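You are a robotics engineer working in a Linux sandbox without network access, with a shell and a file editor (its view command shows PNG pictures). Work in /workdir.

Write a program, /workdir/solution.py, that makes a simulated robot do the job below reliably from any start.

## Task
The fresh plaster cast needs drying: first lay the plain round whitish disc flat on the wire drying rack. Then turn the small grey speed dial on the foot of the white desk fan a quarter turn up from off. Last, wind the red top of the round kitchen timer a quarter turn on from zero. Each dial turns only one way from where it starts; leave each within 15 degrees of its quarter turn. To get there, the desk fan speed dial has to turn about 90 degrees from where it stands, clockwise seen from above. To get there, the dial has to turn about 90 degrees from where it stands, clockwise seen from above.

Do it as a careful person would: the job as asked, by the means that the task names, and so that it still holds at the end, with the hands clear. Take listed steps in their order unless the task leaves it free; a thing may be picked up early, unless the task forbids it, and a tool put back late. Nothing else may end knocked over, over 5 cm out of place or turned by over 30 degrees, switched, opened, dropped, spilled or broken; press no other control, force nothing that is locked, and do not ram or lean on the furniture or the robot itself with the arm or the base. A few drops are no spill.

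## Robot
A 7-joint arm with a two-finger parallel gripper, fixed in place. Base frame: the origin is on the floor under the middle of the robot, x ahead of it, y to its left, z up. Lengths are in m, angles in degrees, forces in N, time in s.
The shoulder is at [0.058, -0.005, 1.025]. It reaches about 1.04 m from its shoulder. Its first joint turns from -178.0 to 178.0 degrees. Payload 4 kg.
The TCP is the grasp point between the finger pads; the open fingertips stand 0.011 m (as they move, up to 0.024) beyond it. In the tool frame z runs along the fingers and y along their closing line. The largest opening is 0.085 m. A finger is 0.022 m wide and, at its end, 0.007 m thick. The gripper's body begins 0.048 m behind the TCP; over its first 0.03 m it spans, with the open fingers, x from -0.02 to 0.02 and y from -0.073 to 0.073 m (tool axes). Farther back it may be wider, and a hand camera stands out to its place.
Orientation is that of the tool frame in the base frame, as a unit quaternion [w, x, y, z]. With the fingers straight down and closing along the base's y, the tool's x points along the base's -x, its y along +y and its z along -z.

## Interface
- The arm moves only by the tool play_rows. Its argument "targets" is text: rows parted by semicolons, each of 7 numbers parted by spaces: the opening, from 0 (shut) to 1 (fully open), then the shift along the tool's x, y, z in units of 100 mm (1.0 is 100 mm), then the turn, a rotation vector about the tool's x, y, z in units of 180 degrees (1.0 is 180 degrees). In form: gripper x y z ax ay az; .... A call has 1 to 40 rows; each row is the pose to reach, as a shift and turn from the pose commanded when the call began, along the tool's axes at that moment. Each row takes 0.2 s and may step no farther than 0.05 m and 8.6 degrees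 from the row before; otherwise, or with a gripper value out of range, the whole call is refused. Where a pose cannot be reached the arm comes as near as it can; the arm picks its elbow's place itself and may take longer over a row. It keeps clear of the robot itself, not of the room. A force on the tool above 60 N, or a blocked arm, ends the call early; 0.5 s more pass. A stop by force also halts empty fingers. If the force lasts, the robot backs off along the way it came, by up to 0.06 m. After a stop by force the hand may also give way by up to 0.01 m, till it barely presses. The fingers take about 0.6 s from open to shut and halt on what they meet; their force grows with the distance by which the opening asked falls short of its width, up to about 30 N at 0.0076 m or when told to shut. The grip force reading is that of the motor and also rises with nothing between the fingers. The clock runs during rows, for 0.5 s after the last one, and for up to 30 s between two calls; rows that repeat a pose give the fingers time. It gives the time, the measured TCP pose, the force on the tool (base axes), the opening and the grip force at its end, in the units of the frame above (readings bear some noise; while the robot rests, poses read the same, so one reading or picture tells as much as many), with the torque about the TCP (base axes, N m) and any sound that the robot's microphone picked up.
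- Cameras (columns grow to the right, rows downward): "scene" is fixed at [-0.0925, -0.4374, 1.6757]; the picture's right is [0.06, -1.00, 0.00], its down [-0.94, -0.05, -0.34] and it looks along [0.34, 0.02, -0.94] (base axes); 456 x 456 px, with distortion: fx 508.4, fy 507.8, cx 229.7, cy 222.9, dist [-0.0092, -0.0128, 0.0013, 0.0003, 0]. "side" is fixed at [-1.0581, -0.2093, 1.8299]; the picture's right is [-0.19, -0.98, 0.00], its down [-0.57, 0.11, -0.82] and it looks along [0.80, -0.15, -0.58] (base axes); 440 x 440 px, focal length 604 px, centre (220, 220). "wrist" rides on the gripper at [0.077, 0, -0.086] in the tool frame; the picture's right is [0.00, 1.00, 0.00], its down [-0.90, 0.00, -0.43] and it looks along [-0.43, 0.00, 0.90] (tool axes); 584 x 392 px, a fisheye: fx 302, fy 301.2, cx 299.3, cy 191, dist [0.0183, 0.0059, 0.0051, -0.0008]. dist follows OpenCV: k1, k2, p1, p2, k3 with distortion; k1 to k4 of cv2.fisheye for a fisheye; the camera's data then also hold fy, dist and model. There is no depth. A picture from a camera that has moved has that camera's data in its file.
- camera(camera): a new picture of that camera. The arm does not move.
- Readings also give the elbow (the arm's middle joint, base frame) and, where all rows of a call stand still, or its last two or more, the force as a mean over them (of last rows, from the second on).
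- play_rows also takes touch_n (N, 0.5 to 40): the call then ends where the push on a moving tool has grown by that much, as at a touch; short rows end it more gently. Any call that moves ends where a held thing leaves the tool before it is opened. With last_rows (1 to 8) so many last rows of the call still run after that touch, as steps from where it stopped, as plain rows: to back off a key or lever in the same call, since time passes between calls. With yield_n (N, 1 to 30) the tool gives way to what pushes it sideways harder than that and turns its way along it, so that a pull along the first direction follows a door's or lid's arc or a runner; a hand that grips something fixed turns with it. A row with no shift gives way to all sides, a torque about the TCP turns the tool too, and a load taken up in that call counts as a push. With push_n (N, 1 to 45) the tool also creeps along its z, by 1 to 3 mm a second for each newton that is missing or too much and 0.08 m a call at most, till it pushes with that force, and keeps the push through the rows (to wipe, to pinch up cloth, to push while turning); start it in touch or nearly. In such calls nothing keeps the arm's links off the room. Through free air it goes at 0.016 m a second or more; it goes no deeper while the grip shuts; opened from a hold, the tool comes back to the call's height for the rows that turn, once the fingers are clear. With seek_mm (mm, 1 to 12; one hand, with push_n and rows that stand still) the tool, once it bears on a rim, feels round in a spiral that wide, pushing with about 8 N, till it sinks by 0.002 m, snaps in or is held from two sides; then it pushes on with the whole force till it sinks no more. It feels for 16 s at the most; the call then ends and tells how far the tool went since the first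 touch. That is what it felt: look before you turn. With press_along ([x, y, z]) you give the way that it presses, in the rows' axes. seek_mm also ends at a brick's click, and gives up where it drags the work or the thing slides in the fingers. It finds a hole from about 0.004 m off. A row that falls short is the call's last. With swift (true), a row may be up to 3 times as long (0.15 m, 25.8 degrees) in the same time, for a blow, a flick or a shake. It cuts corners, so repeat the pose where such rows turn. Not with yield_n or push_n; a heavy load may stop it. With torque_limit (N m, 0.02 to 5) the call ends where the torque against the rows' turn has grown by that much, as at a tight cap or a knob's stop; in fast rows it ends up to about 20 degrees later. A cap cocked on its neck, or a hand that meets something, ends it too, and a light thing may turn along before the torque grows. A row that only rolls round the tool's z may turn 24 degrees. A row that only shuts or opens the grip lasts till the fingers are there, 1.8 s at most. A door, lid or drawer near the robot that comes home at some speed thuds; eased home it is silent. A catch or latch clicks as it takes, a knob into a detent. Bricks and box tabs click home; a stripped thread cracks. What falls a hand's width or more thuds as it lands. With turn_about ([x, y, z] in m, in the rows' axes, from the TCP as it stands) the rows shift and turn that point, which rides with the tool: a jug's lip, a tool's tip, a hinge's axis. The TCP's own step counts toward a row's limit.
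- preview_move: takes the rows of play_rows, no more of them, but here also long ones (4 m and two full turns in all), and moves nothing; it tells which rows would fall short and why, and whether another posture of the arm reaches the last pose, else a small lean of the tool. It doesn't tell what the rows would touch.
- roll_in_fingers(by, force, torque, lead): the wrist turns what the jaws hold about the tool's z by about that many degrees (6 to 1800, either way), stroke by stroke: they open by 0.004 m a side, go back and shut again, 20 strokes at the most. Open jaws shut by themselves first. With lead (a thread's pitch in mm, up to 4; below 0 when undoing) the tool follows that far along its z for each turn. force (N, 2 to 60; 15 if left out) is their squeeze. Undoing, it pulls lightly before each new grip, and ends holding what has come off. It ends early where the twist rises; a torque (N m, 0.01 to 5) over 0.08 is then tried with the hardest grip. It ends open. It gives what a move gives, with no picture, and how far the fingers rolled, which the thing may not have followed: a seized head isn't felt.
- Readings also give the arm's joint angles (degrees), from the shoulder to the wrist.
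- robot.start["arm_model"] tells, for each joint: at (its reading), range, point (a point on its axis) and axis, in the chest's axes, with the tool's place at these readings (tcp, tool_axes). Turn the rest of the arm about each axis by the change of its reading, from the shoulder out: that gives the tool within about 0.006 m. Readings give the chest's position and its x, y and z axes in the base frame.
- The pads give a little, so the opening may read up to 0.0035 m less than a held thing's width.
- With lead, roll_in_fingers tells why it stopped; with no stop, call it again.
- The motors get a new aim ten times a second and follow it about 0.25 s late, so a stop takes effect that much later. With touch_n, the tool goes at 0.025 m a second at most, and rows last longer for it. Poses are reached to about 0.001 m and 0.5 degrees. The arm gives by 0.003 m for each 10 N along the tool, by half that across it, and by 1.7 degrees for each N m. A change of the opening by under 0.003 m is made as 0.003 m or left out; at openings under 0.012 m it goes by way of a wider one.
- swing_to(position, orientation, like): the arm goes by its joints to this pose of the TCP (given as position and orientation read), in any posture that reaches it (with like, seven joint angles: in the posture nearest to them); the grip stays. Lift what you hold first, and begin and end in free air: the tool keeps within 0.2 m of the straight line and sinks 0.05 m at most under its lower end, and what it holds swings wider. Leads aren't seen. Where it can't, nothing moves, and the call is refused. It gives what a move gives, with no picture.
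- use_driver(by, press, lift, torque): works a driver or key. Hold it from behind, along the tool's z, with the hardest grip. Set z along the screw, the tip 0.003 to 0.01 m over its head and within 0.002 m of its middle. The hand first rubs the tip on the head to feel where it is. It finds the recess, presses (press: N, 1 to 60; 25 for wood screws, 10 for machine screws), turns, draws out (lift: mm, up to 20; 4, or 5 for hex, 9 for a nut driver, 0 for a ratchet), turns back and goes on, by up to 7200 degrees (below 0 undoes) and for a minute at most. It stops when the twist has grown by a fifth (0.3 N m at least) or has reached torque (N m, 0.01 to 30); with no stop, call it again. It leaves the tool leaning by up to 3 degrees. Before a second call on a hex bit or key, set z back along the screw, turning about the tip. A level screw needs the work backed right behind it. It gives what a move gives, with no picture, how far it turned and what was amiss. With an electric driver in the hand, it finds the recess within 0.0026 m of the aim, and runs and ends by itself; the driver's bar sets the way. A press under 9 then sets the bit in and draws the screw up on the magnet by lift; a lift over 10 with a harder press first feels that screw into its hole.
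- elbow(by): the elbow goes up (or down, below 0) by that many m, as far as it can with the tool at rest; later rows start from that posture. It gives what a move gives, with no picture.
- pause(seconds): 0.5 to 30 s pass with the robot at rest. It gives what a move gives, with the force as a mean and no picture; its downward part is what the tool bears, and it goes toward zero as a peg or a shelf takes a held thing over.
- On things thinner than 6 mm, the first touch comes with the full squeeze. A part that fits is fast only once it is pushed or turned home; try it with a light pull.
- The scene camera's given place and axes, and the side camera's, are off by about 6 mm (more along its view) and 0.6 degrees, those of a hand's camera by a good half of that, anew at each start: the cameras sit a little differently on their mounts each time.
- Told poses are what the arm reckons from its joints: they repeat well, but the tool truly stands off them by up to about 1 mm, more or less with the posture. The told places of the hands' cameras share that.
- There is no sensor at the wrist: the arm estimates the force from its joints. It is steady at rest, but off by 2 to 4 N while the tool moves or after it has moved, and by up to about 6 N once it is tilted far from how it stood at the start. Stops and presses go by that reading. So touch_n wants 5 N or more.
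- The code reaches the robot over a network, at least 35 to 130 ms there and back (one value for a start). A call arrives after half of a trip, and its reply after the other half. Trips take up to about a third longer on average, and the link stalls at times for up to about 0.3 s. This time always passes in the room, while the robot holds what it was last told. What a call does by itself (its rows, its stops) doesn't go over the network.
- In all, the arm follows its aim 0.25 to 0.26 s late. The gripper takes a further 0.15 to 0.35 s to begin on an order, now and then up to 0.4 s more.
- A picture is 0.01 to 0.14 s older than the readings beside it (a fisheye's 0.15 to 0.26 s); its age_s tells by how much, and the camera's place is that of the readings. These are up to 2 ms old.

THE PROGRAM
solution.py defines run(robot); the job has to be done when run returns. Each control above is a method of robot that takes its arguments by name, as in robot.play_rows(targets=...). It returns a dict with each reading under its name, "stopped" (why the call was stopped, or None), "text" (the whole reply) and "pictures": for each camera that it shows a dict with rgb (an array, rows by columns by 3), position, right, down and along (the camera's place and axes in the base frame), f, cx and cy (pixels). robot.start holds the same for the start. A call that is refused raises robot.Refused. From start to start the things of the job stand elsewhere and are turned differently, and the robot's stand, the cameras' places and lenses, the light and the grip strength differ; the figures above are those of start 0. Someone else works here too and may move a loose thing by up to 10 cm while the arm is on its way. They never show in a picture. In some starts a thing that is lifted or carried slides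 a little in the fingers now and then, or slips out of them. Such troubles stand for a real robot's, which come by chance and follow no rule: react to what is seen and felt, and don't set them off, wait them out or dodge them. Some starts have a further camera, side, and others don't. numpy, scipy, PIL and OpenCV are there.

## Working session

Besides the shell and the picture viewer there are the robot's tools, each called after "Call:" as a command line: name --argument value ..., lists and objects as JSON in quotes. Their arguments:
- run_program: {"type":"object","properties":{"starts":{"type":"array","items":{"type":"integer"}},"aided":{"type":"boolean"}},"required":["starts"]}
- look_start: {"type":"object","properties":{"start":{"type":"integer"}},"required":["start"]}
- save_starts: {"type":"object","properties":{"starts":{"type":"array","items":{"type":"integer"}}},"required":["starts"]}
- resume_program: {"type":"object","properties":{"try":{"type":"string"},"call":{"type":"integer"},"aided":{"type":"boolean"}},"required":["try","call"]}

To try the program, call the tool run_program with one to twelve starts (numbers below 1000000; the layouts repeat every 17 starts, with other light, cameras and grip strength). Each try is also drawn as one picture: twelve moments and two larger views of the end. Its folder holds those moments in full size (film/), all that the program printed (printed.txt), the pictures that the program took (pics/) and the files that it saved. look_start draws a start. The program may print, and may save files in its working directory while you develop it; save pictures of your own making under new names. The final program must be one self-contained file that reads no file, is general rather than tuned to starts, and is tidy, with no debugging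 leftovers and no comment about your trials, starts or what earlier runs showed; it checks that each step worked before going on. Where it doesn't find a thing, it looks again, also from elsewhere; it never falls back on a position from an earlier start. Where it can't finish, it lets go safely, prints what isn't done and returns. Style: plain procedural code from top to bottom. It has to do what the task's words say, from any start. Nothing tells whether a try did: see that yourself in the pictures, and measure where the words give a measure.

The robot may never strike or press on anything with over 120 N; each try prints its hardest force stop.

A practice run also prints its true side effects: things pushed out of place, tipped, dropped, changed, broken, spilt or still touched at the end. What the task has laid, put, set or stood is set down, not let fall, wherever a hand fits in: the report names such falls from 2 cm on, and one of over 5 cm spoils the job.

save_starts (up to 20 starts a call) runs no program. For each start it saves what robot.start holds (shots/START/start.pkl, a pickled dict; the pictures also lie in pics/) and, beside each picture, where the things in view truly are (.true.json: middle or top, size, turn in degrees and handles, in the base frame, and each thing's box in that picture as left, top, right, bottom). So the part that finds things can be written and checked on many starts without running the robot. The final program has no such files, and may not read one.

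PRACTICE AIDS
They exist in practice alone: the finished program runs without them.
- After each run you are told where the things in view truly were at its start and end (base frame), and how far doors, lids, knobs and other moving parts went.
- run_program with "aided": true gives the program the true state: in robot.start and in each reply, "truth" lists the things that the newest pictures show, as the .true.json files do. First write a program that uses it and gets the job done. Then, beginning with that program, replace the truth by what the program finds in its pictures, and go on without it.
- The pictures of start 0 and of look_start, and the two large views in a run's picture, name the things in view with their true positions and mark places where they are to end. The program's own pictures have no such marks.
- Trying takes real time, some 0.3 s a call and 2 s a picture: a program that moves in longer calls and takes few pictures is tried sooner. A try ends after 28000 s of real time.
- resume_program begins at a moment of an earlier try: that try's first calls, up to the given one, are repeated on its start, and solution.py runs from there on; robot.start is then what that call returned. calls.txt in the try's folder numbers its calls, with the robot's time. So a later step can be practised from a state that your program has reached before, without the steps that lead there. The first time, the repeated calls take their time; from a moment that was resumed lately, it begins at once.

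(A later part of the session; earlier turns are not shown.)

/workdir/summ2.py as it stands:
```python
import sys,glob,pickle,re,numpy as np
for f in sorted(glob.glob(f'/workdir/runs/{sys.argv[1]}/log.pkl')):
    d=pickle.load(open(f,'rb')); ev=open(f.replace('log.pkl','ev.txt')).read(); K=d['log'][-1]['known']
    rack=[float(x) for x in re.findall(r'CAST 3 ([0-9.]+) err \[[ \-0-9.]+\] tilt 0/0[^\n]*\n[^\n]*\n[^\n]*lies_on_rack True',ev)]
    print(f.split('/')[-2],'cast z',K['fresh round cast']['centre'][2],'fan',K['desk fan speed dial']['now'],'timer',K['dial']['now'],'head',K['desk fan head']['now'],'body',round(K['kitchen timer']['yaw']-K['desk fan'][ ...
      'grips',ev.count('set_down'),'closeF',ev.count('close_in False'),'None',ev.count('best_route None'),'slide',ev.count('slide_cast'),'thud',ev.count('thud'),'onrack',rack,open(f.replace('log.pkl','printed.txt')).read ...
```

Call:
run_program --starts '[306,307,308,309,310,311,312,313,314,315,316,317]' --aided true

```text
start 306: the program ran to its end; ended at 230 s after 128 calls; force stops 0; side effects: none; picture: runs/024_start306/film.png
truly, at the start (base frame, m): fresh round cast middle [0.185, -0.663, 0.748], turned -173.0 degrees; drying rack top [0.095, -0.435, 0.771], turned 0.0 degrees; desk fan speed dial middle [0.243, -0.485, 0.781], turned to 0.0 degrees (shut 0.0, open 120.0); dial middle [-0.014, -0.63, 0.788], turned to 0.0 degrees (shut 0.0, open 355.0); desk fan vanes middle [0.258, -0.485, 1.006], turned to -0.0 degrees (shut 0.0, open 360.0); desk fan head middle [0.33, -0.485, 1.006], turned to 0.0 degrees (shut 0.0, open 25.0); drying rack middle [0.095, -0.434, 0.756], turned 0.0 degrees; alginate jar lid middle [-0.1, -0.405, 0.842], turned 0.0 degrees;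 desk fan middle [0.305, -0.485, 0.876], turned 0.0 degrees; alginate jar middle [-0.1, -0.405, 0.792], turned 0.0 degrees; desk fan plug middle [0.476, -0.6, 0.9], turned -90.0 degrees; powder spoon middle [-0.065, -0.525, 0.749], turned 4.0 degrees
truly, at the end (base frame, m): fresh round cast middle [0.093, -0.404, 0.779], turned -173.0 degrees; drying rack top [0.095, -0.435, 0.771], turned 0.0 degrees; desk fan speed dial middle [0.243, -0.485, 0.781], turned to 90.9 degrees (shut 0.0, open 120.0); dial middle [-0.013, -0.633, 0.788], turned to 90.0 degrees (shut 0.0, open 355.0); desk fan vanes middle [0.258, -0.485, 1.006], turned to 23157.2 degrees (shut 0.0, open 360.0); drying rack middle [0.095, -0.434, 0.756], turned 0.0 degrees; alginate jar lid middle [-0.1, -0.405, 0.842], turned 0.0 degrees; desk fan head middle [0.33, -0.485, 1.006], turned to 0.2 degrees (shut 0.0, open 25.0); alginate jar middle [-0.1, -0.405, 0.792], turned 0.0 degrees; powder spoon middle [-0.065, -0.525, 0.749], turned 4.0 degrees; desk fan middle [0.305, -0.485, 0.876], turned 0.0 degrees; plaster jar lid middle [-0.215, -0.405, 0.842], turned 0.0 degrees; kitchen timer middle [-0.013, -0.633, 0.757], turned -2.0 degrees; square mould middle [0.055, -0.66, 0.755], turned 8.0 degrees; mixing stick middle [-0.206, -0.512, 0.811], turned 0.0 degrees; plaster jar middle [-0.215, -0.405, 0.792], turned 0.0 degrees
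truly, parts that move: desk fan speed dial turns from 0 (shut) to 120 (open) degrees: 0 at the start, 0 to 90.9 on the way, 90.9 at the end; dial turns from 0 (shut) to 355 (open) degrees: 0 at the start, 0 to 91.6 on the way, 90 at the end; desk fan vanes turns from 0 (shut) to 360 (open) degrees: -0 at the start, -0 to 23157.2 on the way, 23157.2 at the end; desk fan head turns from 0 (shut) to 25 (open) degrees: 0 at the start, 0 to 0.2 on the way, 0.2 at the end; vibrator plate slides from 0 (shut) to 3 (open) mm: -0 at the start, -0 to -0 on the way, -0 at the end; kitchen scale tare button slides from 0 (shut) to 2 (open) mm: -0 at the start, -0 to -0 on the way, -0 at the end

start 307: the program ran to its end; ended at 249 s after 147 calls; force stops 0; side effects: none; picture: runs/024_start307/film.png
truly, at the start (base frame, m): fresh round cast middle [0.631, -0.398, 0.748], turned 4.0 degrees; drying rack top [0.375, -0.311, 0.771], turned 45.0 degrees; desk fan speed dial middle [0.515, -0.242, 0.781], turned to 0.0 degrees (shut 0.0, open 120.0); dial middle [0.436, -0.526, 0.788], turned to 0.0 degrees (shut 0.0, open 355.0); alginate jar lid middle [0.216, -0.428, 0.842], turned 45.0 degrees; plaster jar lid middle [0.134, -0.509, 0.842], turned 45.0 degrees; alginate jar middle [0.216, -0.428, 0.792], turned 45.0 degrees; plaster jar middle [0.134, -0.509, 0.792], turned 45.0 degrees; desk fan vanes middle [0.525, -0.231, 1.006], turned to -0.0 degrees (shut 0.0, open 360.0); mixing stick middle [0.216, -0.579, 0.811], turned 45.0 degrees; mixing stick middle [0.232, -0.595, 0.811], turned 45.0 degrees; drying rack middle [0.374, -0.311, 0.756], turned 45.0 degrees; mixing stick middle [0.249, -0.611, 0.811], turned 45.0 degrees; powder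 spoon middle [0.325, -0.488, 0.749], turned 49.0 degrees; water jug middle [0.053, -0.626, 0.812], turned -115.0 degrees; stick pot middle [0.223, -0.605, 0.782], turned 45.0 degrees
truly, at the end (base frame, m): fresh round cast middle [0.354, -0.291, 0.779], turned 14.0 degrees; drying rack top [0.375, -0.311, 0.771], turned 45.0 degrees; desk fan speed dial middle [0.514, -0.242, 0.781], turned to 90.1 degrees (shut 0.0, open 120.0); dial middle [0.437, -0.527, 0.788], turned to 91.9 degrees (shut 0.0, open 355.0); desk fan vanes middle [0.525, -0.231, 1.006], turned to 22703.2 degrees (shut 0.0, open 360.0); drying rack middle [0.374, -0.311, 0.756], turned 45.0 degrees; alginate jar lid middle [0.216, -0.428, 0.842], turned 45.0 degrees; desk fan head middle [0.576, -0.181, 1.006], turned to 0.2 degrees (shut 0.0, open 25.0); alginate jar middle [0.216, -0.428, 0.792], turned 45.0 degrees; powder spoon middle [0.325, -0.488, 0.749], turned 49.0 degrees; desk fan middle [0.558, -0.198, 0.876], turned 45.0 degrees; kitchen timer middle [0.437, -0.527, 0.757], turned 44.0 degrees; plaster jar lid middle [0.134, -0.509, 0.842], turned 45.0 degrees; square mould middle [0.505, -0.499, 0.755], turned 53.0 degrees; mixing stick middle [0.216, -0.579, 0.811], turned 45.0 degrees; mixing stick middle [0.232, -0.595, 0.811], turned 45.0 degrees
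truly, parts that move: desk fan speed dial turns from 0 (shut) to 120 (open) degrees: 0 at the start, 0 to 90.1 on the way, 90.1 at the end; dial turns from 0 (shut) to 355 (open) degrees: 0 at the start, 0 to 93.5 on the way, 91.9 at the end; desk fan vanes turns from 0 (shut) to 360 (open) degrees: -0 at the start, -0 to 22703.2 on the way, 22703.2 at the end; desk fan head turns from 0 (shut) to 25 (open) degrees: 0 at the start, 0 to 0.2 on the way, 0.2 at the end; vibrator plate slides from 0 (shut) to 3 (open) mm: -0 at the start, -0 to -0 on the way, -0 at the end; kitchen scale tare button slides from 0 (shut) to 2 (open) mm: -0 at the start, -0 to -0 on the way, -0 at the end

start 308: the program ran to its end; ended at 229 s after 133 calls; force stops 0; side effects: none; picture: runs/024_start308/film.png
truly, at the start (base frame, m): fresh round cast middle [0.175, -0.697, 0.748], turned 82.0 degrees; drying rack top [0.095, -0.485, 0.771], turned 0.0 degrees; desk fan speed dial middle [0.243, -0.535, 0.781], turned to 0.0 degrees (shut 0.0, open 120.0); dial middle [-0.014, -0.68, 0.788], turned to 0.0 degrees (shut 0.0, open 355.0); desk fan head middle [0.33, -0.535, 1.006], turned to 0.0 degrees (shut 0.0, open 25.0); desk fan vanes middle [0.258, -0.535, 1.006], turned to -0.0 degrees (shut 0.0, open 360.0); desk fan middle [0.305, -0.535, 0.876], turned 0.0 degrees
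truly, at the end (base frame, m): fresh round cast middle [0.093, -0.455, 0.779], turned 67.0 degrees; drying rack top [0.095, -0.485, 0.771], turned 0.0 degrees; desk fan speed dial middle [0.243, -0.535, 0.781], turned to 90.6 degrees (shut 0.0, open 120.0); dial middle [-0.014, -0.68, 0.788], turned to 91.9 degrees (shut 0.0, open 355.0); desk fan vanes middle [0.258, -0.535, 1.006], turned to 21995.0 degrees (shut 0.0, open 360.0); drying rack middle [0.095, -0.484, 0.756], turned 0.0 degrees; alginate jar lid middle [-0.1, -0.455, 0.842], turned 0.0 degrees; desk fan head middle [0.33, -0.535, 1.006], turned to 0.2 degrees (shut 0.0, open 25.0); alginate jar middle [-0.1, -0.455, 0.792], turned 0.0 degrees; powder spoon middle [-0.065, -0.575, 0.749], turned 4.0 degrees; desk fan middle [0.305, -0.535, 0.876], turned 0.0 degrees; kitchen timer middle [-0.014, -0.68, 0.757], turned -1.0 degrees; plaster jar lid middle [-0.215, -0.455, 0.842], turned 0.0 degrees; square mould middle [0.055, -0.71, 0.755], turned 8.0 degrees; mixing stick middle [-0.206, -0.562, 0.811], turned 0.0 degrees; plaster jar middle [-0.215, -0.455, 0.792], turned 0.0 degrees
truly, parts that move: desk fan speed dial turns from 0 (shut) to 120 (open) degrees: 0 at the start, 0 to 90.6 on the way, 90.6 at the end; dial turns from 0 (shut) to 355 (open) degrees: 0 at the start, 0 to 93.4 on the way, 91.9 at the end; desk fan head turns from 0 (shut) to 25 (open) degrees: 0 at the start, 0 to 0.2 on the way, 0.2 at the end; desk fan vanes turns from 0 (shut) to 360 (open) degrees: -0 at the start, -0 to 21995 on the way, 21995 at the end; vibrator plate slides from 0 (shut) to 3 (open) mm: -0 at the start, -0 to -0 on the way, -0 at the end; kitchen scale tare button slides from 0 (shut) to 2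 (open) mm: -0 at the start, -0 to -0 on the way, -0 at the end

start 309: the program ran to its end; ended at 232 s after 140 calls; force stops 0; side effects: none; picture: runs/024_start309/film.png
truly, at the start (base frame, m): fresh round cast middle [0.65, -0.412, 0.748], turned -28.0 degrees; drying rack top [0.41, -0.347, 0.771], turned 45.0 degrees; desk fan speed dial middle [0.55, -0.277, 0.781], turned to 0.0 degrees (shut 0.0, open 120.0); dial middle [0.471, -0.561, 0.788], turned to 0.0 degrees (shut 0.0, open 355.0); alginate jar lid middle [0.251, -0.463, 0.842], turned 45.0 degrees; plaster jar lid middle [0.17, -0.545, 0.842], turned 45.0 degrees; alginate jar middle [0.251, -0.463, 0.792], turned 45.0 degrees; plaster jar middle [0.17, -0.545, 0.792], turned 45.0 degrees; water jug middle [0.088, -0.661, 0.812], turned -115.0 degrees; mixing stick middle [0.251, -0.614, 0.811], turned 45.0 degrees; mixing stick middle [0.268, -0.63, 0.811], turned 45.0 degrees; mixing stick middle [0.284, -0.647, 0.811], turned 45.0 degrees; stick pot middle [0.258, -0.64, 0.782], turned 45.0 degrees
truly, at the end (base frame, m): fresh round cast middle [0.388, -0.326, 0.779], turned -43.0 degrees; drying rack top [0.41, -0.347, 0.771], turned 45.0 degrees; desk fan speed dial middle [0.55, -0.277, 0.781], turned to 90.5 degrees (shut 0.0, open 120.0); dial middle [0.474, -0.563, 0.788], turned to 93.4 degrees (shut 0.0, open 355.0); desk fan vanes middle [0.561, -0.267, 1.006], turned to 22095.1 degrees (shut 0.0, open 360.0); drying rack middle [0.41, -0.346, 0.756], turned 45.0 degrees; alginate jar lid middle [0.251, -0.463, 0.842], turned 45.0 degrees; desk fan head middle [0.611, -0.216, 1.006], turned to 0.2 degrees (shut 0.0, open 25.0); alginate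 jar middle [0.251, -0.463, 0.792], turned 45.0 degrees; powder spoon middle [0.361, -0.523, 0.749], turned 49.0 degrees; desk fan middle [0.594, -0.234, 0.876], turned 45.0 degrees; kitchen timer middle [0.474, -0.563, 0.757], turned 44.0 degrees; plaster jar lid middle [0.17, -0.545, 0.842], turned 45.0 degrees; square mould middle [0.541, -0.534, 0.755], turned 53.0 degrees; mixing stick middle [0.251, -0.614, 0.811], turned 45.0 degrees; mixing stick middle [0.268, -0.63, 0.811], turned 45.0 degrees
truly, parts that move: desk fan speed dial turns from 0 (shut) to 120 (open) degrees: 0 at the start, 0 to 90.6 on the way, 90.5 at the end; dial turns from 0 (shut) to 355 (open) degrees: 0 at the start, 0 to 95.3 on the way, 93.4 at the end; desk fan vanes turns from 0 (shut) to 360 (open) degrees: -0 at the start, -0 to 22095.1 on the way, 22095.1 at the end; desk fan head turns from 0 (shut) to 25 (open) degrees: 0 at the start, 0 to 0.2 on the way, 0.2 at the end; vibrator plate slides from 0 (shut) to 3 (open) mm: -0 at the start, -0 to -0 on the way, -0 at the end; kitchen scale tare button slides from 0 (shut) to 2 (open) mm: -0 at the start, -0 to -0 on the way, -0 at the end

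start 310: the program ran to its end; ended at 238 s after 147 calls; force stops 0; side effects: none; picture: runs/024_start310/film.png
truly, at the start (base frame, m): fresh round cast middle [0.19, -0.733, 0.748], turned 63.0 degrees; drying rack top [0.095, -0.485, 0.771], turned 0.0 degrees; desk fan speed dial middle [0.243, -0.535, 0.781], turned to 0.0 degrees (shut 0.0, open 120.0); dial middle [-0.014, -0.68, 0.788], turned to 0.0 degrees (shut 0.0, open 355.0); desk fan head middle [0.33, -0.535, 1.006], turned to 0.0 degrees (shut 0.0, open 25.0); desk fan vanes middle [0.258, -0.535, 1.006], turned to -0.0 degrees (shut 0.0, open 360.0); desk fan middle [0.305, -0.535, 0.876], turned 0.0 degrees; desk fan plug middle [0.476, -0.65, 0.9], turned -90.0 degrees; drying rack middle [0.095, -0.484, 0.756], turned 0.0 degrees
truly, at the end (base frame, m): fresh round cast middle [0.094, -0.455, 0.779], turned 78.0 degrees; drying rack top [0.095, -0.485, 0.771], turned 0.0 degrees; desk fan speed dial middle [0.243, -0.535, 0.781], turned to 90.1 degrees (shut 0.0, open 120.0); dial middle [-0.014, -0.679, 0.788], turned to 90.5 degrees (shut 0.0, open 355.0); desk fan vanes middle [0.258, -0.535, 1.006], turned to 22248.5 degrees (shut 0.0, open 360.0); drying rack middle [0.095, -0.484, 0.756], turned 0.0 degrees; alginate jar lid middle [-0.1, -0.455, 0.842], turned 0.0 degrees; desk fan head middle [0.33, -0.535, 1.006], turned to 0.2 degrees (shut 0.0, open 25.0); alginate jar middle [-0.1, -0.455, 0.792], turned 0.0 degrees; powder spoon middle [-0.065, -0.575, 0.749], turned 4.0 degrees; desk fan middle [0.305, -0.535, 0.876], turned 0.0 degrees; kitchen timer middle [-0.014, -0.679, 0.757], turned -1.0 degrees; plaster jar lid middle [-0.215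, -0.455, 0.842], turned 0.0 degrees; square mould middle [0.055, -0.71, 0.755], turned 8.0 degrees; mixing stick middle [-0.206, -0.562, 0.811], turned 0.0 degrees; plaster jar middle [-0.215, -0.455, 0.792], turned 0.0 degrees
truly, parts that move: desk fan speed dial turns from 0 (shut) to 120 (open) degrees: 0 at the start, 0 to 90.1 on the way, 90.1 at the end; dial turns from 0 (shut) to 355 (open) degrees: 0 at the start, 0 to 92.6 on the way, 90.5 at the end; desk fan head turns from 0 (shut) to 25 (open) degrees: 0 at the start, 0 to 0.2 on the way, 0.2 at the end; desk fan vanes turns from 0 (shut) to 360 (open) degrees: -0 at the start, -0 to 22248.5 on the way, 22248.5 at the end; vibrator plate slides from 0 (shut) to 3 (open) mm: -0 at the start, -0 to -0 on the way, -0 at the end; kitchen scale tare button slides from 0 (shut) to 2 (open) mm: -0 at the start, -0 to -0 on the way, -0 at the end

start 311: the program ran to its end; ended at 220 s after 129 calls; force stops 0; side effects: none; picture: runs/024_start311/film.png
truly, at the start (base frame, m): fresh round cast middle [0.19, -0.694, 0.748], turned 117.0 degrees; drying rack top [0.095, -0.435, 0.771], turned 0.0 degrees; desk fan speed dial middle [0.243, -0.485, 0.781], turned to 0.0 degrees (shut 0.0, open 120.0); dial middle [-0.014, -0.63, 0.788], turned to 0.0 degrees (shut 0.0, open 355.0); alginate jar lid middle [-0.1, -0.405, 0.842], turned 0.0 degrees; desk fan vanes middle [0.258, -0.485, 1.006], turned to -0.0 degrees (shut 0.0, open 360.0); plaster jar lid middle [-0.215, -0.405, 0.842], turned 0.0 degrees; alginate jar middle [-0.1, -0.405, 0.792], turned 0.0 degrees; desk fan head middle [0.33, -0.485, 1.006], turned to 0.0 degrees (shut 0.0, open 25.0); drying rack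 middle [0.095, -0.434, 0.756], turned 0.0 degrees; mixing stick middle [-0.206, -0.512, 0.811], turned 0.0 degrees; powder spoon middle [-0.065, -0.525, 0.749], turned 4.0 degrees; plaster jar middle [-0.215, -0.405, 0.792], turned 0.0 degrees; mixing stick middle [-0.206, -0.535, 0.811], turned 0.0 degrees; mixing stick middle [-0.206, -0.558, 0.811], turned 0.0 degrees; stick pot middle [-0.22, -0.535, 0.782], turned 0.0 degrees
truly, at the end (base frame, m): fresh round cast middle [0.094, -0.404, 0.779], turned 177.0 degrees; drying rack top [0.095, -0.435, 0.771], turned 0.0 degrees; desk fan speed dial middle [0.243, -0.485, 0.781], turned to 89.6 degrees (shut 0.0, open 120.0); dial middle [-0.013, -0.633, 0.788], turned to 94.3 degrees (shut 0.0, open 355.0); desk fan vanes middle [0.258, -0.485, 1.006], turned to 22602.5 degrees (shut 0.0, open 360.0); drying rack middle [0.095, -0.434, 0.756], turned 0.0 degrees; alginate jar lid middle [-0.1, -0.405, 0.842], turned 0.0 degrees; desk fan head middle [0.329, -0.485, 1.006], turned to 0.2 degrees (shut 0.0, open 25.0); alginate jar middle [-0.1, -0.405, 0.792], turned 0.0 degrees; powder spoon middle [-0.065, -0.525, 0.749], turned 4.0 degrees; desk fan middle [0.305, -0.485, 0.876], turned 0.0 degrees; plaster jar lid middle [-0.215, -0.405, 0.842], turned 0.0 degrees; kitchen timer middle [-0.013, -0.633, 0.757], turned 1.0 degrees; square mould middle [0.055, -0.66, 0.755], turned 8.0 degrees; mixing stick middle [-0.206, -0.512, 0.811], turned 0.0 degrees; plaster jar middle [-0.215, -0.405, 0.792], turned 0.0 degrees
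truly, parts that move: desk fan speed dial turns from 0 (shut) to 120 (open) degrees: 0 at the start, 0 to 89.6 on the way, 89.6 at the end; dial turns from 0 (shut) to 355 (open) degrees: 0 at the start, 0 to 95.7 on the way, 94.3 at the end; desk fan vanes turns from 0 (shut) to 360 (open) degrees: -0 at the start, -0 to 22602.5 on the way, 22602.5 at the end; desk fan head turns from 0 (shut) to 25 (open) degrees: 0 at the start, 0 to 0.2 on the way, 0.2 at the end; vibrator plate slides from 0 (shut) to 3 (open) mm: -0 at the start, -0 to -0 on the way, -0 at the end; vibrator speed dial turns from -80 (shut) to 80 (open) degrees: -80 at the start, -80 to -80 on the way, -80 at the end; kitchen scale tare button slides from 0 (shut) to 2 (open) mm: -0 at the start, -0 to -0 on the way, -0 at the end

start 312: the program ran to its end; ended at 216 s after 124 calls; force stops 0; side effects: none; picture: runs/024_start312/film.png
truly, at the start (base frame, m): fresh round cast middle [0.679, -0.374, 0.748], turned -87.0 degrees; drying rack top [0.375, -0.311, 0.771], turned 45.0 degrees; desk fan speed dial middle [0.515, -0.242, 0.781], turned to 0.0 degrees (shut 0.0, open 120.0); dial middle [0.436, -0.526, 0.788], turned to 0.0 degrees (shut 0.0, open 355.0); desk fan vanes middle [0.525, -0.231, 1.006], turned to -0.0 degrees (shut 0.0, open 360.0); desk fan head middle [0.576, -0.181, 1.006], turned to 0.0 degrees (shut 0.0, open 25.0); alginate jar lid middle [0.216, -0.428, 0.842], turned 45.0 degrees; drying rack middle [0.374, -0.311, 0.756], turned 45.0 degrees; alginate jar middle [0.216, -0.428, 0.792], turned 45.0 degrees; powder spoon middle [0.325, -0.488, 0.749], turned 49.0 degrees; desk fan middle [0.559, -0.198, 0.876], turned 45.0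 degrees; plaster jar lid middle [0.134, -0.509, 0.842], turned 45.0 degrees; kitchen timer middle [0.436, -0.526, 0.757], turned 45.0 degrees; square mould middle [0.505, -0.499, 0.755], turned 53.0 degrees; mixing stick middle [0.216, -0.579, 0.811], turned 45.0 degrees; mixing stick middle [0.232, -0.595, 0.811], turned 45.0 degrees
truly, at the end (base frame, m): fresh round cast middle [0.354, -0.29, 0.779], turned -58.0 degrees; drying rack top [0.375, -0.311, 0.771], turned 45.0 degrees; desk fan speed dial middle [0.514, -0.242, 0.781], turned to 89.8 degrees (shut 0.0, open 120.0); dial middle [0.437, -0.527, 0.788], turned to 91.2 degrees (shut 0.0, open 355.0); desk fan vanes middle [0.525, -0.231, 1.006], turned to 22044.9 degrees (shut 0.0, open 360.0); drying rack middle [0.374, -0.311, 0.756], turned 45.0 degrees; desk fan head middle [0.576, -0.181, 1.006], turned to 0.2 degrees (shut 0.0, open 25.0); alginate jar lid middle [0.191, -0.442, 0.842], turned 61.0 degrees; powder spoon middle [0.325, -0.488, 0.749], turned 49.0 degrees; alginate jar middle [0.191, -0.442, 0.792], turned 61.0 degrees; desk fan middle [0.558, -0.198, 0.876], turned 45.0 degrees; kitchen timer middle [0.437, -0.527, 0.757], turned 44.0 degrees; square mould middle [0.505, -0.499, 0.755], turned 53.0 degrees; plaster jar lid middle [0.122, -0.524, 0.842], turned 39.0 degrees; mixing stick middle [0.216, -0.579, 0.811], turned 45.0 degrees; mixing stick middle [0.232, -0.595, 0.811], turned 45.0 degrees
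truly, parts that move: desk fan speed dial turns from 0 (shut) to 120 (open) degrees: 0 at the start, 0 to 89.8 on the way, 89.8 at the end; dial turns from 0 (shut) to 355 (open) degrees: 0 at the start, 0 to 93.2 on the way, 91.2 at the end; desk fan vanes turns from 0 (shut) to 360 (open) degrees: -0 at the start, -0 to 22044.9 on the way, 22044.9 at the end; desk fan head turns from 0 (shut) to 25 (open) degrees: 0 at the start, 0 to 0.2 on the way, 0.2 at the end; vibrator plate slides from 0 (shut) to 3 (open) mm: -0 at the start, -0 to -0 on the way, -0 at the end; kitchen scale tare button slides from 0 (shut) to 2 (open) mm: -0 at the start, -0 to -0 on the way, -0 at the end

start 313: the program ran to its end; ended at 218 s after 130 calls; force stops 0; side effects: none; picture: runs/024_start313/film.png
truly, at the start (base frame, m): fresh round cast middle [0.085, -0.575, 0.748], turned 0.0 degrees; drying rack top [0.095, -0.435, 0.771], turned 0.0 degrees; desk fan speed dial middle [0.243, -0.485, 0.781], turned to 0.0 degrees (shut 0.0, open 120.0); dial middle [0.163, -0.658, 0.788], turned to 0.0 degrees (shut 0.0, open 355.0); alginate jar lid middle [-0.1, -0.405, 0.842], turned 0.0 degrees; plaster jar lid middle [-0.215, -0.405, 0.842], turned 0.0 degrees; alginate jar middle [-0.1, -0.405, 0.792], turned 0.0 degrees; plaster jar middle [-0.215, -0.405, 0.792], turned 0.0 degrees; mixing stick middle [-0.206, -0.512, 0.811], turned 0.0 degrees; mixing stick middle [-0.206, -0.535, 0.811], turned 0.0 degrees; mixing stick middle [-0.206, -0.558, 0.811], turned 0.0 degrees; water jug middle [-0.355, -0.43, 0.812], turned -160.0 degrees; stick pot middle [-0.22, -0.535, 0.782], turned 0.0 degrees; desk fan vanes middle [0.258, -0.485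, 1.006], turned to -0.0 degrees (shut 0.0, open 360.0); powder spoon middle [-0.065, -0.525, 0.749], turned 4.0 degrees; drying rack middle [0.095, -0.434, 0.756], turned 0.0 degrees
truly, at the end (base frame, m): fresh round cast middle [0.096, -0.406, 0.779], turned 60.0 degrees; drying rack top [0.095, -0.435, 0.771], turned 0.0 degrees; desk fan speed dial middle [0.243, -0.485, 0.781], turned to 89.2 degrees (shut 0.0, open 120.0); dial middle [0.164, -0.66, 0.788], turned to 91.3 degrees (shut 0.0, open 355.0); desk fan vanes middle [0.258, -0.485, 1.006], turned to 23664.3 degrees (shut 0.0, open 360.0); drying rack middle [0.095, -0.434, 0.756], turned 0.0 degrees; alginate jar lid middle [-0.1, -0.405, 0.842], turned 0.0 degrees; desk fan head middle [0.33, -0.485, 1.006], turned to 0.2 degrees (shut 0.0, open 25.0); alginate jar middle [-0.1, -0.405, 0.792], turned 0.0 degrees; powder spoon middle [-0.065, -0.525, 0.749], turned 4.0 degrees; desk fan middle [0.305, -0.485, 0.876], turned 0.0 degrees; plaster jar lid middle [-0.215, -0.405, 0.842], turned 0.0 degrees; kitchen timer middle [0.164, -0.66, 0.757], turned -10.0 degrees; square mould middle [0.055, -0.66, 0.755], turned 8.0 degrees; mixing stick middle [-0.206, -0.512, 0.811], turned 0.0 degrees; plaster jar middle [-0.215, -0.405, 0.792], turned 0.0 degrees
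truly, parts that move: desk fan speed dial turns from 0 (shut) to 120 (open) degrees: 0 at the start, 0 to 89.2 on the way, 89.2 at the end; dial turns from 0 (shut) to 355 (open) degrees: 0 at the start, 0 to 93.4 on the way, 91.3 at the end; desk fan vanes turns from 0 (shut) to 360 (open) degrees: -0 at the start, -0 to 23664.3 on the way, 23664.3 at the end; desk fan head turns from 0 (shut) to 25 (open) degrees: 0 at the start, 0 to 0.2 on the way, 0.2 at the end; kitchen scale tare button slides from 0 (shut) to 2 (open) mm: -0 at the start, -0 to -0 on the way, -0 at the end; vibrator plate slides from 0 (shut) to 3 (open) mm: -0 at the start, -0 to -0 on the way, -0 at the end

start 314: the program ran to its end; ended at 262 s after 147 calls; force stops 0; side effects: none; picture: runs/024_start314/film.png
truly, at the start (base frame, m): fresh round cast middle [0.186, -0.677, 0.748], turned -128.0 degrees; drying rack top [0.095, -0.435, 0.771], turned 0.0 degrees; desk fan speed dial middle [0.243, -0.485, 0.781], turned to 0.0 degrees (shut 0.0, open 120.0); dial middle [-0.014, -0.63, 0.788], turned to 0.0 degrees (shut 0.0, open 355.0); desk fan head middle [0.33, -0.485, 1.006], turned to 0.0 degrees (shut 0.0, open 25.0); desk fan vanes middle [0.258, -0.485, 1.006], turned to -0.0 degrees (shut 0.0, open 360.0)
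truly, at the end (base frame, m): fresh round cast middle [0.093, -0.403, 0.779], turned -85.0 degrees; drying rack top [0.095, -0.435, 0.771], turned 0.0 degrees; desk fan speed dial middle [0.243, -0.485, 0.781], turned to 89.2 degrees (shut 0.0, open 120.0); dial middle [-0.013, -0.632, 0.788], turned to 93.0 degrees (shut 0.0, open 355.0); desk fan vanes middle [0.258, -0.485, 1.006], turned to 22197.4 degrees (shut 0.0, open 360.0); drying rack middle [0.095, -0.434, 0.756], turned 0.0 degrees; alginate jar lid middle [-0.1, -0.405, 0.842], turned 0.0 degrees; desk fan head middle [0.33, -0.485, 1.006], turned to 0.2 degrees (shut 0.0, open 25.0); alginate jar middle [-0.1, -0.405, 0.792], turned 0.0 degrees; powder spoon middle [-0.065, -0.525, 0.749], turned 4.0 degrees; desk fan middle [0.305, -0.485, 0.876], turned 0.0 degrees; kitchen timer middle [-0.013, -0.632, 0.757], turned 0.0 degrees; plaster jar lid middle [-0.215, -0.405, 0.842], turned 0.0 degrees; square mould middle [0.055, -0.66, 0.755], turned 8.0 degrees; mixing stick middle [-0.206, -0.512, 0.811], turned 0.0 degrees; plaster jar middle [-0.215, -0.405, 0.792], turned 0.0 degrees
truly, parts that move: desk fan speed dial turns from 0 (shut) to 120 (open) degrees: 0 at the start, 0 to 89.2 on the way, 89.2 at the end; dial turns from 0 (shut) to 355 (open) degrees: 0 at the start, 0 to 94.6 on the way, 93 at the end; desk fan head turns from 0 (shut) to 25 (open) degrees: 0 at the start, 0 to 0.2 on the way, 0.2 at the end; desk fan vanes turns from 0 (shut) to 360 (open) degrees: -0 at the start, -0 to 22197.4 on the way, 22197.4 at the end; vibrator plate slides from 0 (shut) to 3 (open) mm: -0 at the start, -0 to -0 on the way, -0 at the end; kitchen scale tare button slides from 0 (shut) to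 2 (open) mm: -0 at the start, -0 to -0 on the way, -0 at the end

start 315: the program ran to its end; ended at 212 s after 124 calls; force stops 0; side effects: none; picture: runs/024_start315/film.png
truly, at the start (base frame, m): fresh round cast middle [0.205, -0.755, 0.748], turned 91.0 degrees; drying rack top [0.095, -0.485, 0.771], turned 0.0 degrees; desk fan speed dial middle [0.243, -0.535, 0.781], turned to 0.0 degrees (shut 0.0, open 120.0); dial middle [-0.014, -0.68, 0.788], turned to 0.0 degrees (shut 0.0, open 355.0); desk fan head middle [0.33, -0.535, 1.006], turned to 0.0 degrees (shut 0.0, open 25.0); desk fan vanes middle [0.258, -0.535, 1.006], turned to -0.0 degrees (shut 0.0, open 360.0); desk fan middle [0.305, -0.535, 0.876], turned 0.0 degrees; desk fan plug middle [0.476, -0.65, 0.9], turned -90.0 degrees; drying rack middle [0.095, -0.484, 0.756], turned 0.0 degrees
truly, at the end (base frame, m): fresh round cast middle [0.096, -0.453, 0.779], turned 162.0 degrees; drying rack top [0.095, -0.485, 0.771], turned 0.0 degrees; desk fan speed dial middle [0.243, -0.535, 0.781], turned to 89.9 degrees (shut 0.0, open 120.0); dial middle [-0.013, -0.682, 0.788], turned to 93.5 degrees (shut 0.0, open 355.0); desk fan vanes middle [0.258, -0.535, 1.006], turned to 21591.0 degrees (shut 0.0, open 360.0); drying rack middle [0.095, -0.484, 0.756], turned 0.0 degrees; alginate jar lid middle [-0.1, -0.455, 0.842], turned 0.0 degrees; desk fan head middle [0.33, -0.535, 1.006], turned to 0.2 degrees (shut 0.0, open 25.0); alginate jar middle [-0.1, -0.455, 0.792], turned 0.0 degrees; powder spoon middle [-0.065, -0.575, 0.749], turned 4.0 degrees; desk fan middle [0.305, -0.535, 0.876], turned 0.0 degrees; kitchen timer middle [-0.013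, -0.682, 0.757], turned 1.0 degrees; plaster jar lid middle [-0.215, -0.455, 0.842], turned 0.0 degrees; square mould middle [0.055, -0.71, 0.755], turned 8.0 degrees; mixing stick middle [-0.206, -0.562, 0.811], turned 0.0 degrees; plaster jar middle [-0.215, -0.455, 0.792], turned 0.0 degrees
truly, parts that move: desk fan speed dial turns from 0 (shut) to 120 (open) degrees: 0 at the start, 0 to 89.9 on the way, 89.9 at the end; dial turns from 0 (shut) to 355 (open) degrees: 0 at the start, 0 to 95.6 on the way, 93.5 at the end; desk fan head turns from 0 (shut) to 25 (open) degrees: 0 at the start, 0 to 0.2 on the way, 0.2 at the end; desk fan vanes turns from 0 (shut) to 360 (open) degrees: -0 at the start, -0 to 21591 on the way, 21591 at the end; kitchen scale tare button slides from 0 (shut) to 2 (open) mm: -0 at the start, -0 to -0 on the way, -0 at the end; vibrator plate slides from 0 (shut) to 3 (open) mm: -0 at the start, -0 to -0 on the way, -0 at the end

start 316: the program ran to its end; ended at 210 s after 123 calls; force stops 0; side effects: none; picture: runs/024_start316/film.png
truly, at the start (base frame, m): fresh round cast middle [0.263, -0.65, 0.748], turned -17.0 degrees; drying rack top [0.145, -0.435, 0.771], turned 0.0 degrees; desk fan speed dial middle [0.293, -0.485, 0.781], turned to 0.0 degrees (shut 0.0, open 120.0); dial middle [0.036, -0.63, 0.788], turned to 0.0 degrees (shut 0.0, open 355.0); desk fan vanes middle [0.308, -0.485, 1.006], turned to -0.0 degrees (shut 0.0, open 360.0); desk fan head middle [0.38, -0.485, 1.006], turned to 0.0 degrees (shut 0.0, open 25.0); desk fan middle [0.355, -0.485, 0.876], turned 0.0 degrees; drying rack middle [0.145, -0.434, 0.756], turned 0.0 degrees; desk fan plug middle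 [0.526, -0.6, 0.9], turned -90.0 degrees; alginate jar lid middle [-0.05, -0.405, 0.842], turned 0.0 degrees
truly, at the end (base frame, m): fresh round cast middle [0.145, -0.405, 0.779], turned 13.0 degrees; drying rack top [0.145, -0.435, 0.771], turned 0.0 degrees; desk fan speed dial middle [0.293, -0.485, 0.781], turned to 91.1 degrees (shut 0.0, open 120.0); dial middle [0.037, -0.631, 0.788], turned to 90.5 degrees (shut 0.0, open 355.0); desk fan vanes middle [0.308, -0.485, 1.006], turned to 22044.8 degrees (shut 0.0, open 360.0); drying rack middle [0.145, -0.434, 0.756], turned 0.0 degrees; alginate jar lid middle [-0.05, -0.405, 0.842], turned 0.0 degrees; desk fan head middle [0.38, -0.485, 1.006], turned to 0.2 degrees (shut 0.0, open 25.0); alginate jar middle [-0.05, -0.405, 0.792], turned 0.0 degrees; powder spoon middle [-0.015, -0.525, 0.749], turned 4.0 degrees; desk fan middle [0.355, -0.485, 0.876], turned 0.0 degrees; kitchen timer middle [0.037, -0.631, 0.757], turned -2.0 degrees; plaster jar lid middle [-0.165, -0.405, 0.842], turned 0.0 degrees; square mould middle [0.105, -0.66, 0.755], turned 8.0 degrees; mixing stick middle [-0.156, -0.512, 0.811], turned 0.0 degrees; plaster jar middle [-0.165, -0.405, 0.792], turned 0.0 degrees
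truly, parts that move: desk fan speed dial turns from 0 (shut) to 120 (open) degrees: 0 at the start, 0 to 91.2 on the way, 91.1 at the end; dial turns from 0 (shut) to 355 (open) degrees: 0 at the start, 0 to 92.3 on the way, 90.5 at the end; desk fan vanes turns from 0 (shut) to 360 (open) degrees: -0 at the start, -0 to 22044.8 on the way, 22044.8 at the end; desk fan head turns from 0 (shut) to 25 (open) degrees: 0 at the start, 0 to 0.2 on the way, 0.2 at the end; vibrator plate slides from 0 (shut) to 3 (open) mm: -0 at the start, -0 to -0 on the way, -0 at the end; kitchen scale tare button slides from 0 (shut) to 2 (open) mm: -0 at the start, -0 to -0 on the way, -0 at the end

start 317: the program ran to its end; ended at 238 s after 141 calls; force stops 0; side effects: none; picture: runs/024_start317/film.png
truly, at the start (base frame, m): fresh round cast middle [0.195, -0.698, 0.748], turned -123.0 degrees; drying rack top [0.095, -0.435, 0.771], turned 0.0 degrees; desk fan speed dial middle [0.243, -0.485, 0.781], turned to 0.0 degrees (shut 0.0, open 120.0); dial middle [-0.014, -0.63, 0.788], turned to 0.0 degrees (shut 0.0, open 355.0); desk fan head middle [0.33, -0.485, 1.006], turned to 0.0 degrees (shut 0.0, open 25.0); desk fan vanes middle [0.258, -0.485, 1.006], turned to -0.0 degrees (shut 0.0, open 360.0); desk fan middle [0.305, -0.485, 0.876], turned 0.0 degrees; desk fan plug middle [0.476, -0.6, 0.9], turned -90.0 degrees; desk fan cord middle [0.448, -0.572, 0.777]; drying rack middle [0.095, -0.434, 0.756], turned 0.0 degrees
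truly, at the end (base frame, m): fresh round cast middle [0.092, -0.405, 0.779], turned -48.0 degrees; drying rack top [0.095, -0.435, 0.771], turned 0.0 degrees; desk fan speed dial middle [0.243, -0.485, 0.781], turned to 90.4 degrees (shut 0.0, open 120.0); dial middle [-0.013, -0.628, 0.788], turned to 91.6 degrees (shut 0.0, open 355.0); desk fan vanes middle [0.258, -0.485, 1.006], turned to 25028.6 degrees (shut 0.0, open 360.0); drying rack middle [0.095, -0.434, 0.756], turned 0.0 degrees; alginate jar lid middle [-0.1, -0.405, 0.842], turned 0.0 degrees; desk fan head middle [0.33, -0.485, 1.006], turned to 0.2 degrees (shut 0.0, open 25.0); alginate jar middle [-0.1, -0.405, 0.792], turned 0.0 degrees; powder spoon middle [-0.065, -0.525, 0.749], turned 4.0 degrees; desk fan middle [0.305, -0.485, 0.876], turned 0.0 degrees; kitchen timer middle [-0.013, -0.628, 0.757], turned -2.0 degrees; plaster jar lid middle [-0.215, -0.405, 0.842], turned 0.0 degrees; square mould middle [0.055, -0.66, 0.755], turned 8.0 degrees; mixing stick middle [-0.206, -0.512, 0.811], turned 0.0 degrees; plaster jar middle [-0.215, -0.405, 0.792], turned 0.0 degrees
truly, parts that move: desk fan speed dial turns from 0 (shut) to 120 (open) degrees: 0 at the start, 0 to 90.4 on the way, 90.4 at the end; dial turns from 0 (shut) to 355 (open) degrees: 0 at the start, 0 to 93.4 on the way, 91.6 at the end; desk fan head turns from 0 (shut) to 25 (open) degrees: 0 at the start, 0 to 0.2 on the way, 0.2 at the end; desk fan vanes turns from 0 (shut) to 360 (open) degrees: -0 at the start, -0 to 25028.6 on the way, 25028.6 at the end; vibrator plate slides from 0 (shut) to 3 (open) mm: -0 at the start, -0 to -0 on the way, -0 at the end; kitchen scale tare button slides from 0 (shut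) to 2 (open) mm: -0 at the start, -0 to -0 on the way, -0 at the end; vibrator speed dial turns from -80 (shut) to 80 (open) degrees: -80 at the start, -80 to -80 on the way, -80 at the end
```

```bash
cd /workdir && python summ2.py '024*'; python gaps.py '024*'; grep "MOVED" runs/024*/ev.txt | grep -v "mixing cup" | cut -c1-150
```

```text
024_start306 cast z 0.779 fan 90.9 timer 90.0 head 0.2 body -2 grips 1 closeF 0 None 0 slide 0 thud 0 onrack [0.483] 
024_start307 cast z 0.779 fan 90.1 timer 91.9 head 0.2 body -1 grips 1 closeF 1 None 0 slide 0 thud 0 onrack [0.428] 
024_start308 cast z 0.779 fan 90.6 timer 91.9 head 0.2 body -1 grips 1 closeF 0 None 0 slide 0 thud 0 onrack [0.466] 
024_start309 cast z 0.779 fan 90.5 timer 93.4 head 0.2 body -1 grips 1 closeF 0 None 0 slide 0 thud 0 onrack [0.403] 
024_start310 cast z 0.779 fan 90.1 timer 90.5 head 0.2 body -1 grips 1 closeF 0 None 0 slide 0 thud 0 onrack [0.459] 
024_start311 cast z 0.779 fan 89.6 timer 94.3 head 0.2 body 1 grips 1 closeF 0 None 0 slide 0 thud 0 onrack [0.456] 
024_start312 cast z 0.779 fan 89.8 timer 91.2 head 0.2 body -1 grips 1 closeF 0 None 0 slide 0 thud 0 onrack [0.411] 
024_start313 cast z 0.779 fan 89.2 timer 91.3 head 0.2 body -10 grips 1 closeF 0 None 0 slide 0 thud 0 onrack [0.398] 
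024_start314 cast z 0.779 fan 89.2 timer 93.0 head 0.2 body 0 grips 1 closeF 1 None 0 slide 0 thud 0 onrack [0.417] 
024_start315 cast z 0.779 fan 89.9 timer 93.5 head 0.2 body 1 grips 1 closeF 0 None 0 slide 0 thud 0 onrack [0.429] 
024_start316 cast z 0.779 fan 91.1 timer 90.5 head 0.2 body -2 grips 1 closeF 0 None 0 slide 0 thud 0 onrack [0.545] 
024_start317 cast z 0.779 fan 90.4 timer 91.6 head 0.2 body -2 grips 1 closeF 0 None 0 slide 0 thud 0 onrack [0.384] 
024_start306 square mould 14@214s; vibrating table 15@67s; kitchen scale 23@213s
024_start307 square mould 12@228s; kitchen scale 22@234s; vibrating table 25@88s; round mould 28@85s; alginate jar lid 30@96s
024_start308 square mould 10@211s; kitchen scale 21@216s
024_start309 square mould 8@205s; kitchen scale 18@212s; vibrating table 31@64s; alginate jar lid 31@73s
024_start310 square mould 17@211s; alginate jar lid 26@69s; kitchen scale 27@200s; vibrating table 28@58s
024_start311 square mould 14@203s; vibrating table 18@55s; kitchen scale 23@203s; alginate jar lid 30@67s
024_start312 alginate jar lid -22@76s; square mould 13@194s; vibrating table 15@62s; kitchen scale 23@200s
024_start313 vibrating table 26@186s; square mould 29@60s; powder spoon 31@60s
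024_start314 square mould 12@241s; kitchen scale 22@246s; round mould 24@103s; vibrating table 29@107s
024_start315 square mould 11@190s; vibrating table 15@60s; kitchen scale 22@190s; alginate jar lid 29@69s
024_start316 square mould 13@189s; kitchen scale 22@194s; vibrating table 30@56s; alginate jar lid 32@67s
024_start317 square mould 18@219s; vibrating table 23@66s; alginate jar lid 23@78s; kitchen scale 23@223s
runs/024_start311/ev.txt: 21 198.4 MOVED dial [-0.014, -0.63, 0.788] [-0.013, -0.634, 0.788]
runs/024_start312/ev.txt: 10  73.6 MOVED alginate jar lid [0.214, -0.428, 0.842] [0.191, -0.442, 0.842]
runs/024_start312/ev.txt: 10  73.6 MOVED alginate jar [0.214, -0.428, 0.792] [0.191, -0.442, 0.792]
runs/024_start312/ev.txt: 10  73.6 MOVED plaster jar lid [0.134, -0.509, 0.842] [0.122, -0.524, 0.842]
runs/024_start312/ev.txt: 10  73.6 MOVED plaster jar [0.134, -0.509, 0.792] [0.122, -0.524, 0.792]
```

```bash
cd /workdir && ls && wc -l parts/*.py && cat mk.sh
```

```text
__pycache__
base.py
clear.py
data.py
ed.py
evs.sh
exp.py
fing.py
gaps.py
grid.py
h.py
kin.py
lg.py
marg.py
mk.sh
mont.py
old
parts
pics
plan_t.py
rect.py
runs
s_dbg.py
s_m4.py
s_m5.py
s_map.py
s_map2.py
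s_map3.py
s_seq.py
s_t.py
shim.py
shim_slide.py
shots
sim.py
solution.py
solution_clean_v1.py
start0
summ.py
summ2.py
t_a.py
t_clut.py
t_col.py
t_fan.py
t_first.py
t_ghost.py
t_knob.py
t_lid.py
t_lid2.py
t_lid3.py
t_mark.py
t_prof.py
t_ptr.py
t_rack.py
t_red.py
t_rk.py
t_round.py
t_show.py
t_side.py
t_smooth.py
t_smooth2.py
t_smooth3.py
v1.py
view
   94 parts/1_head.py
  132 parts/2a_views.py
   95 parts/2b_round.py
  137 parts/2c_things.py
  178 parts/3_plan.py
  144 parts/4_move.py
  404 parts/5_job.py
 1184 total
cd /workdir; cat parts/*.py > solution.py; [ "$1" = dev ] && cat shim.py >> solution.py; python -m py_compile solution.py && wc -l solution.py; python -m pyflakes solution.py 2>/dev/null | head
```

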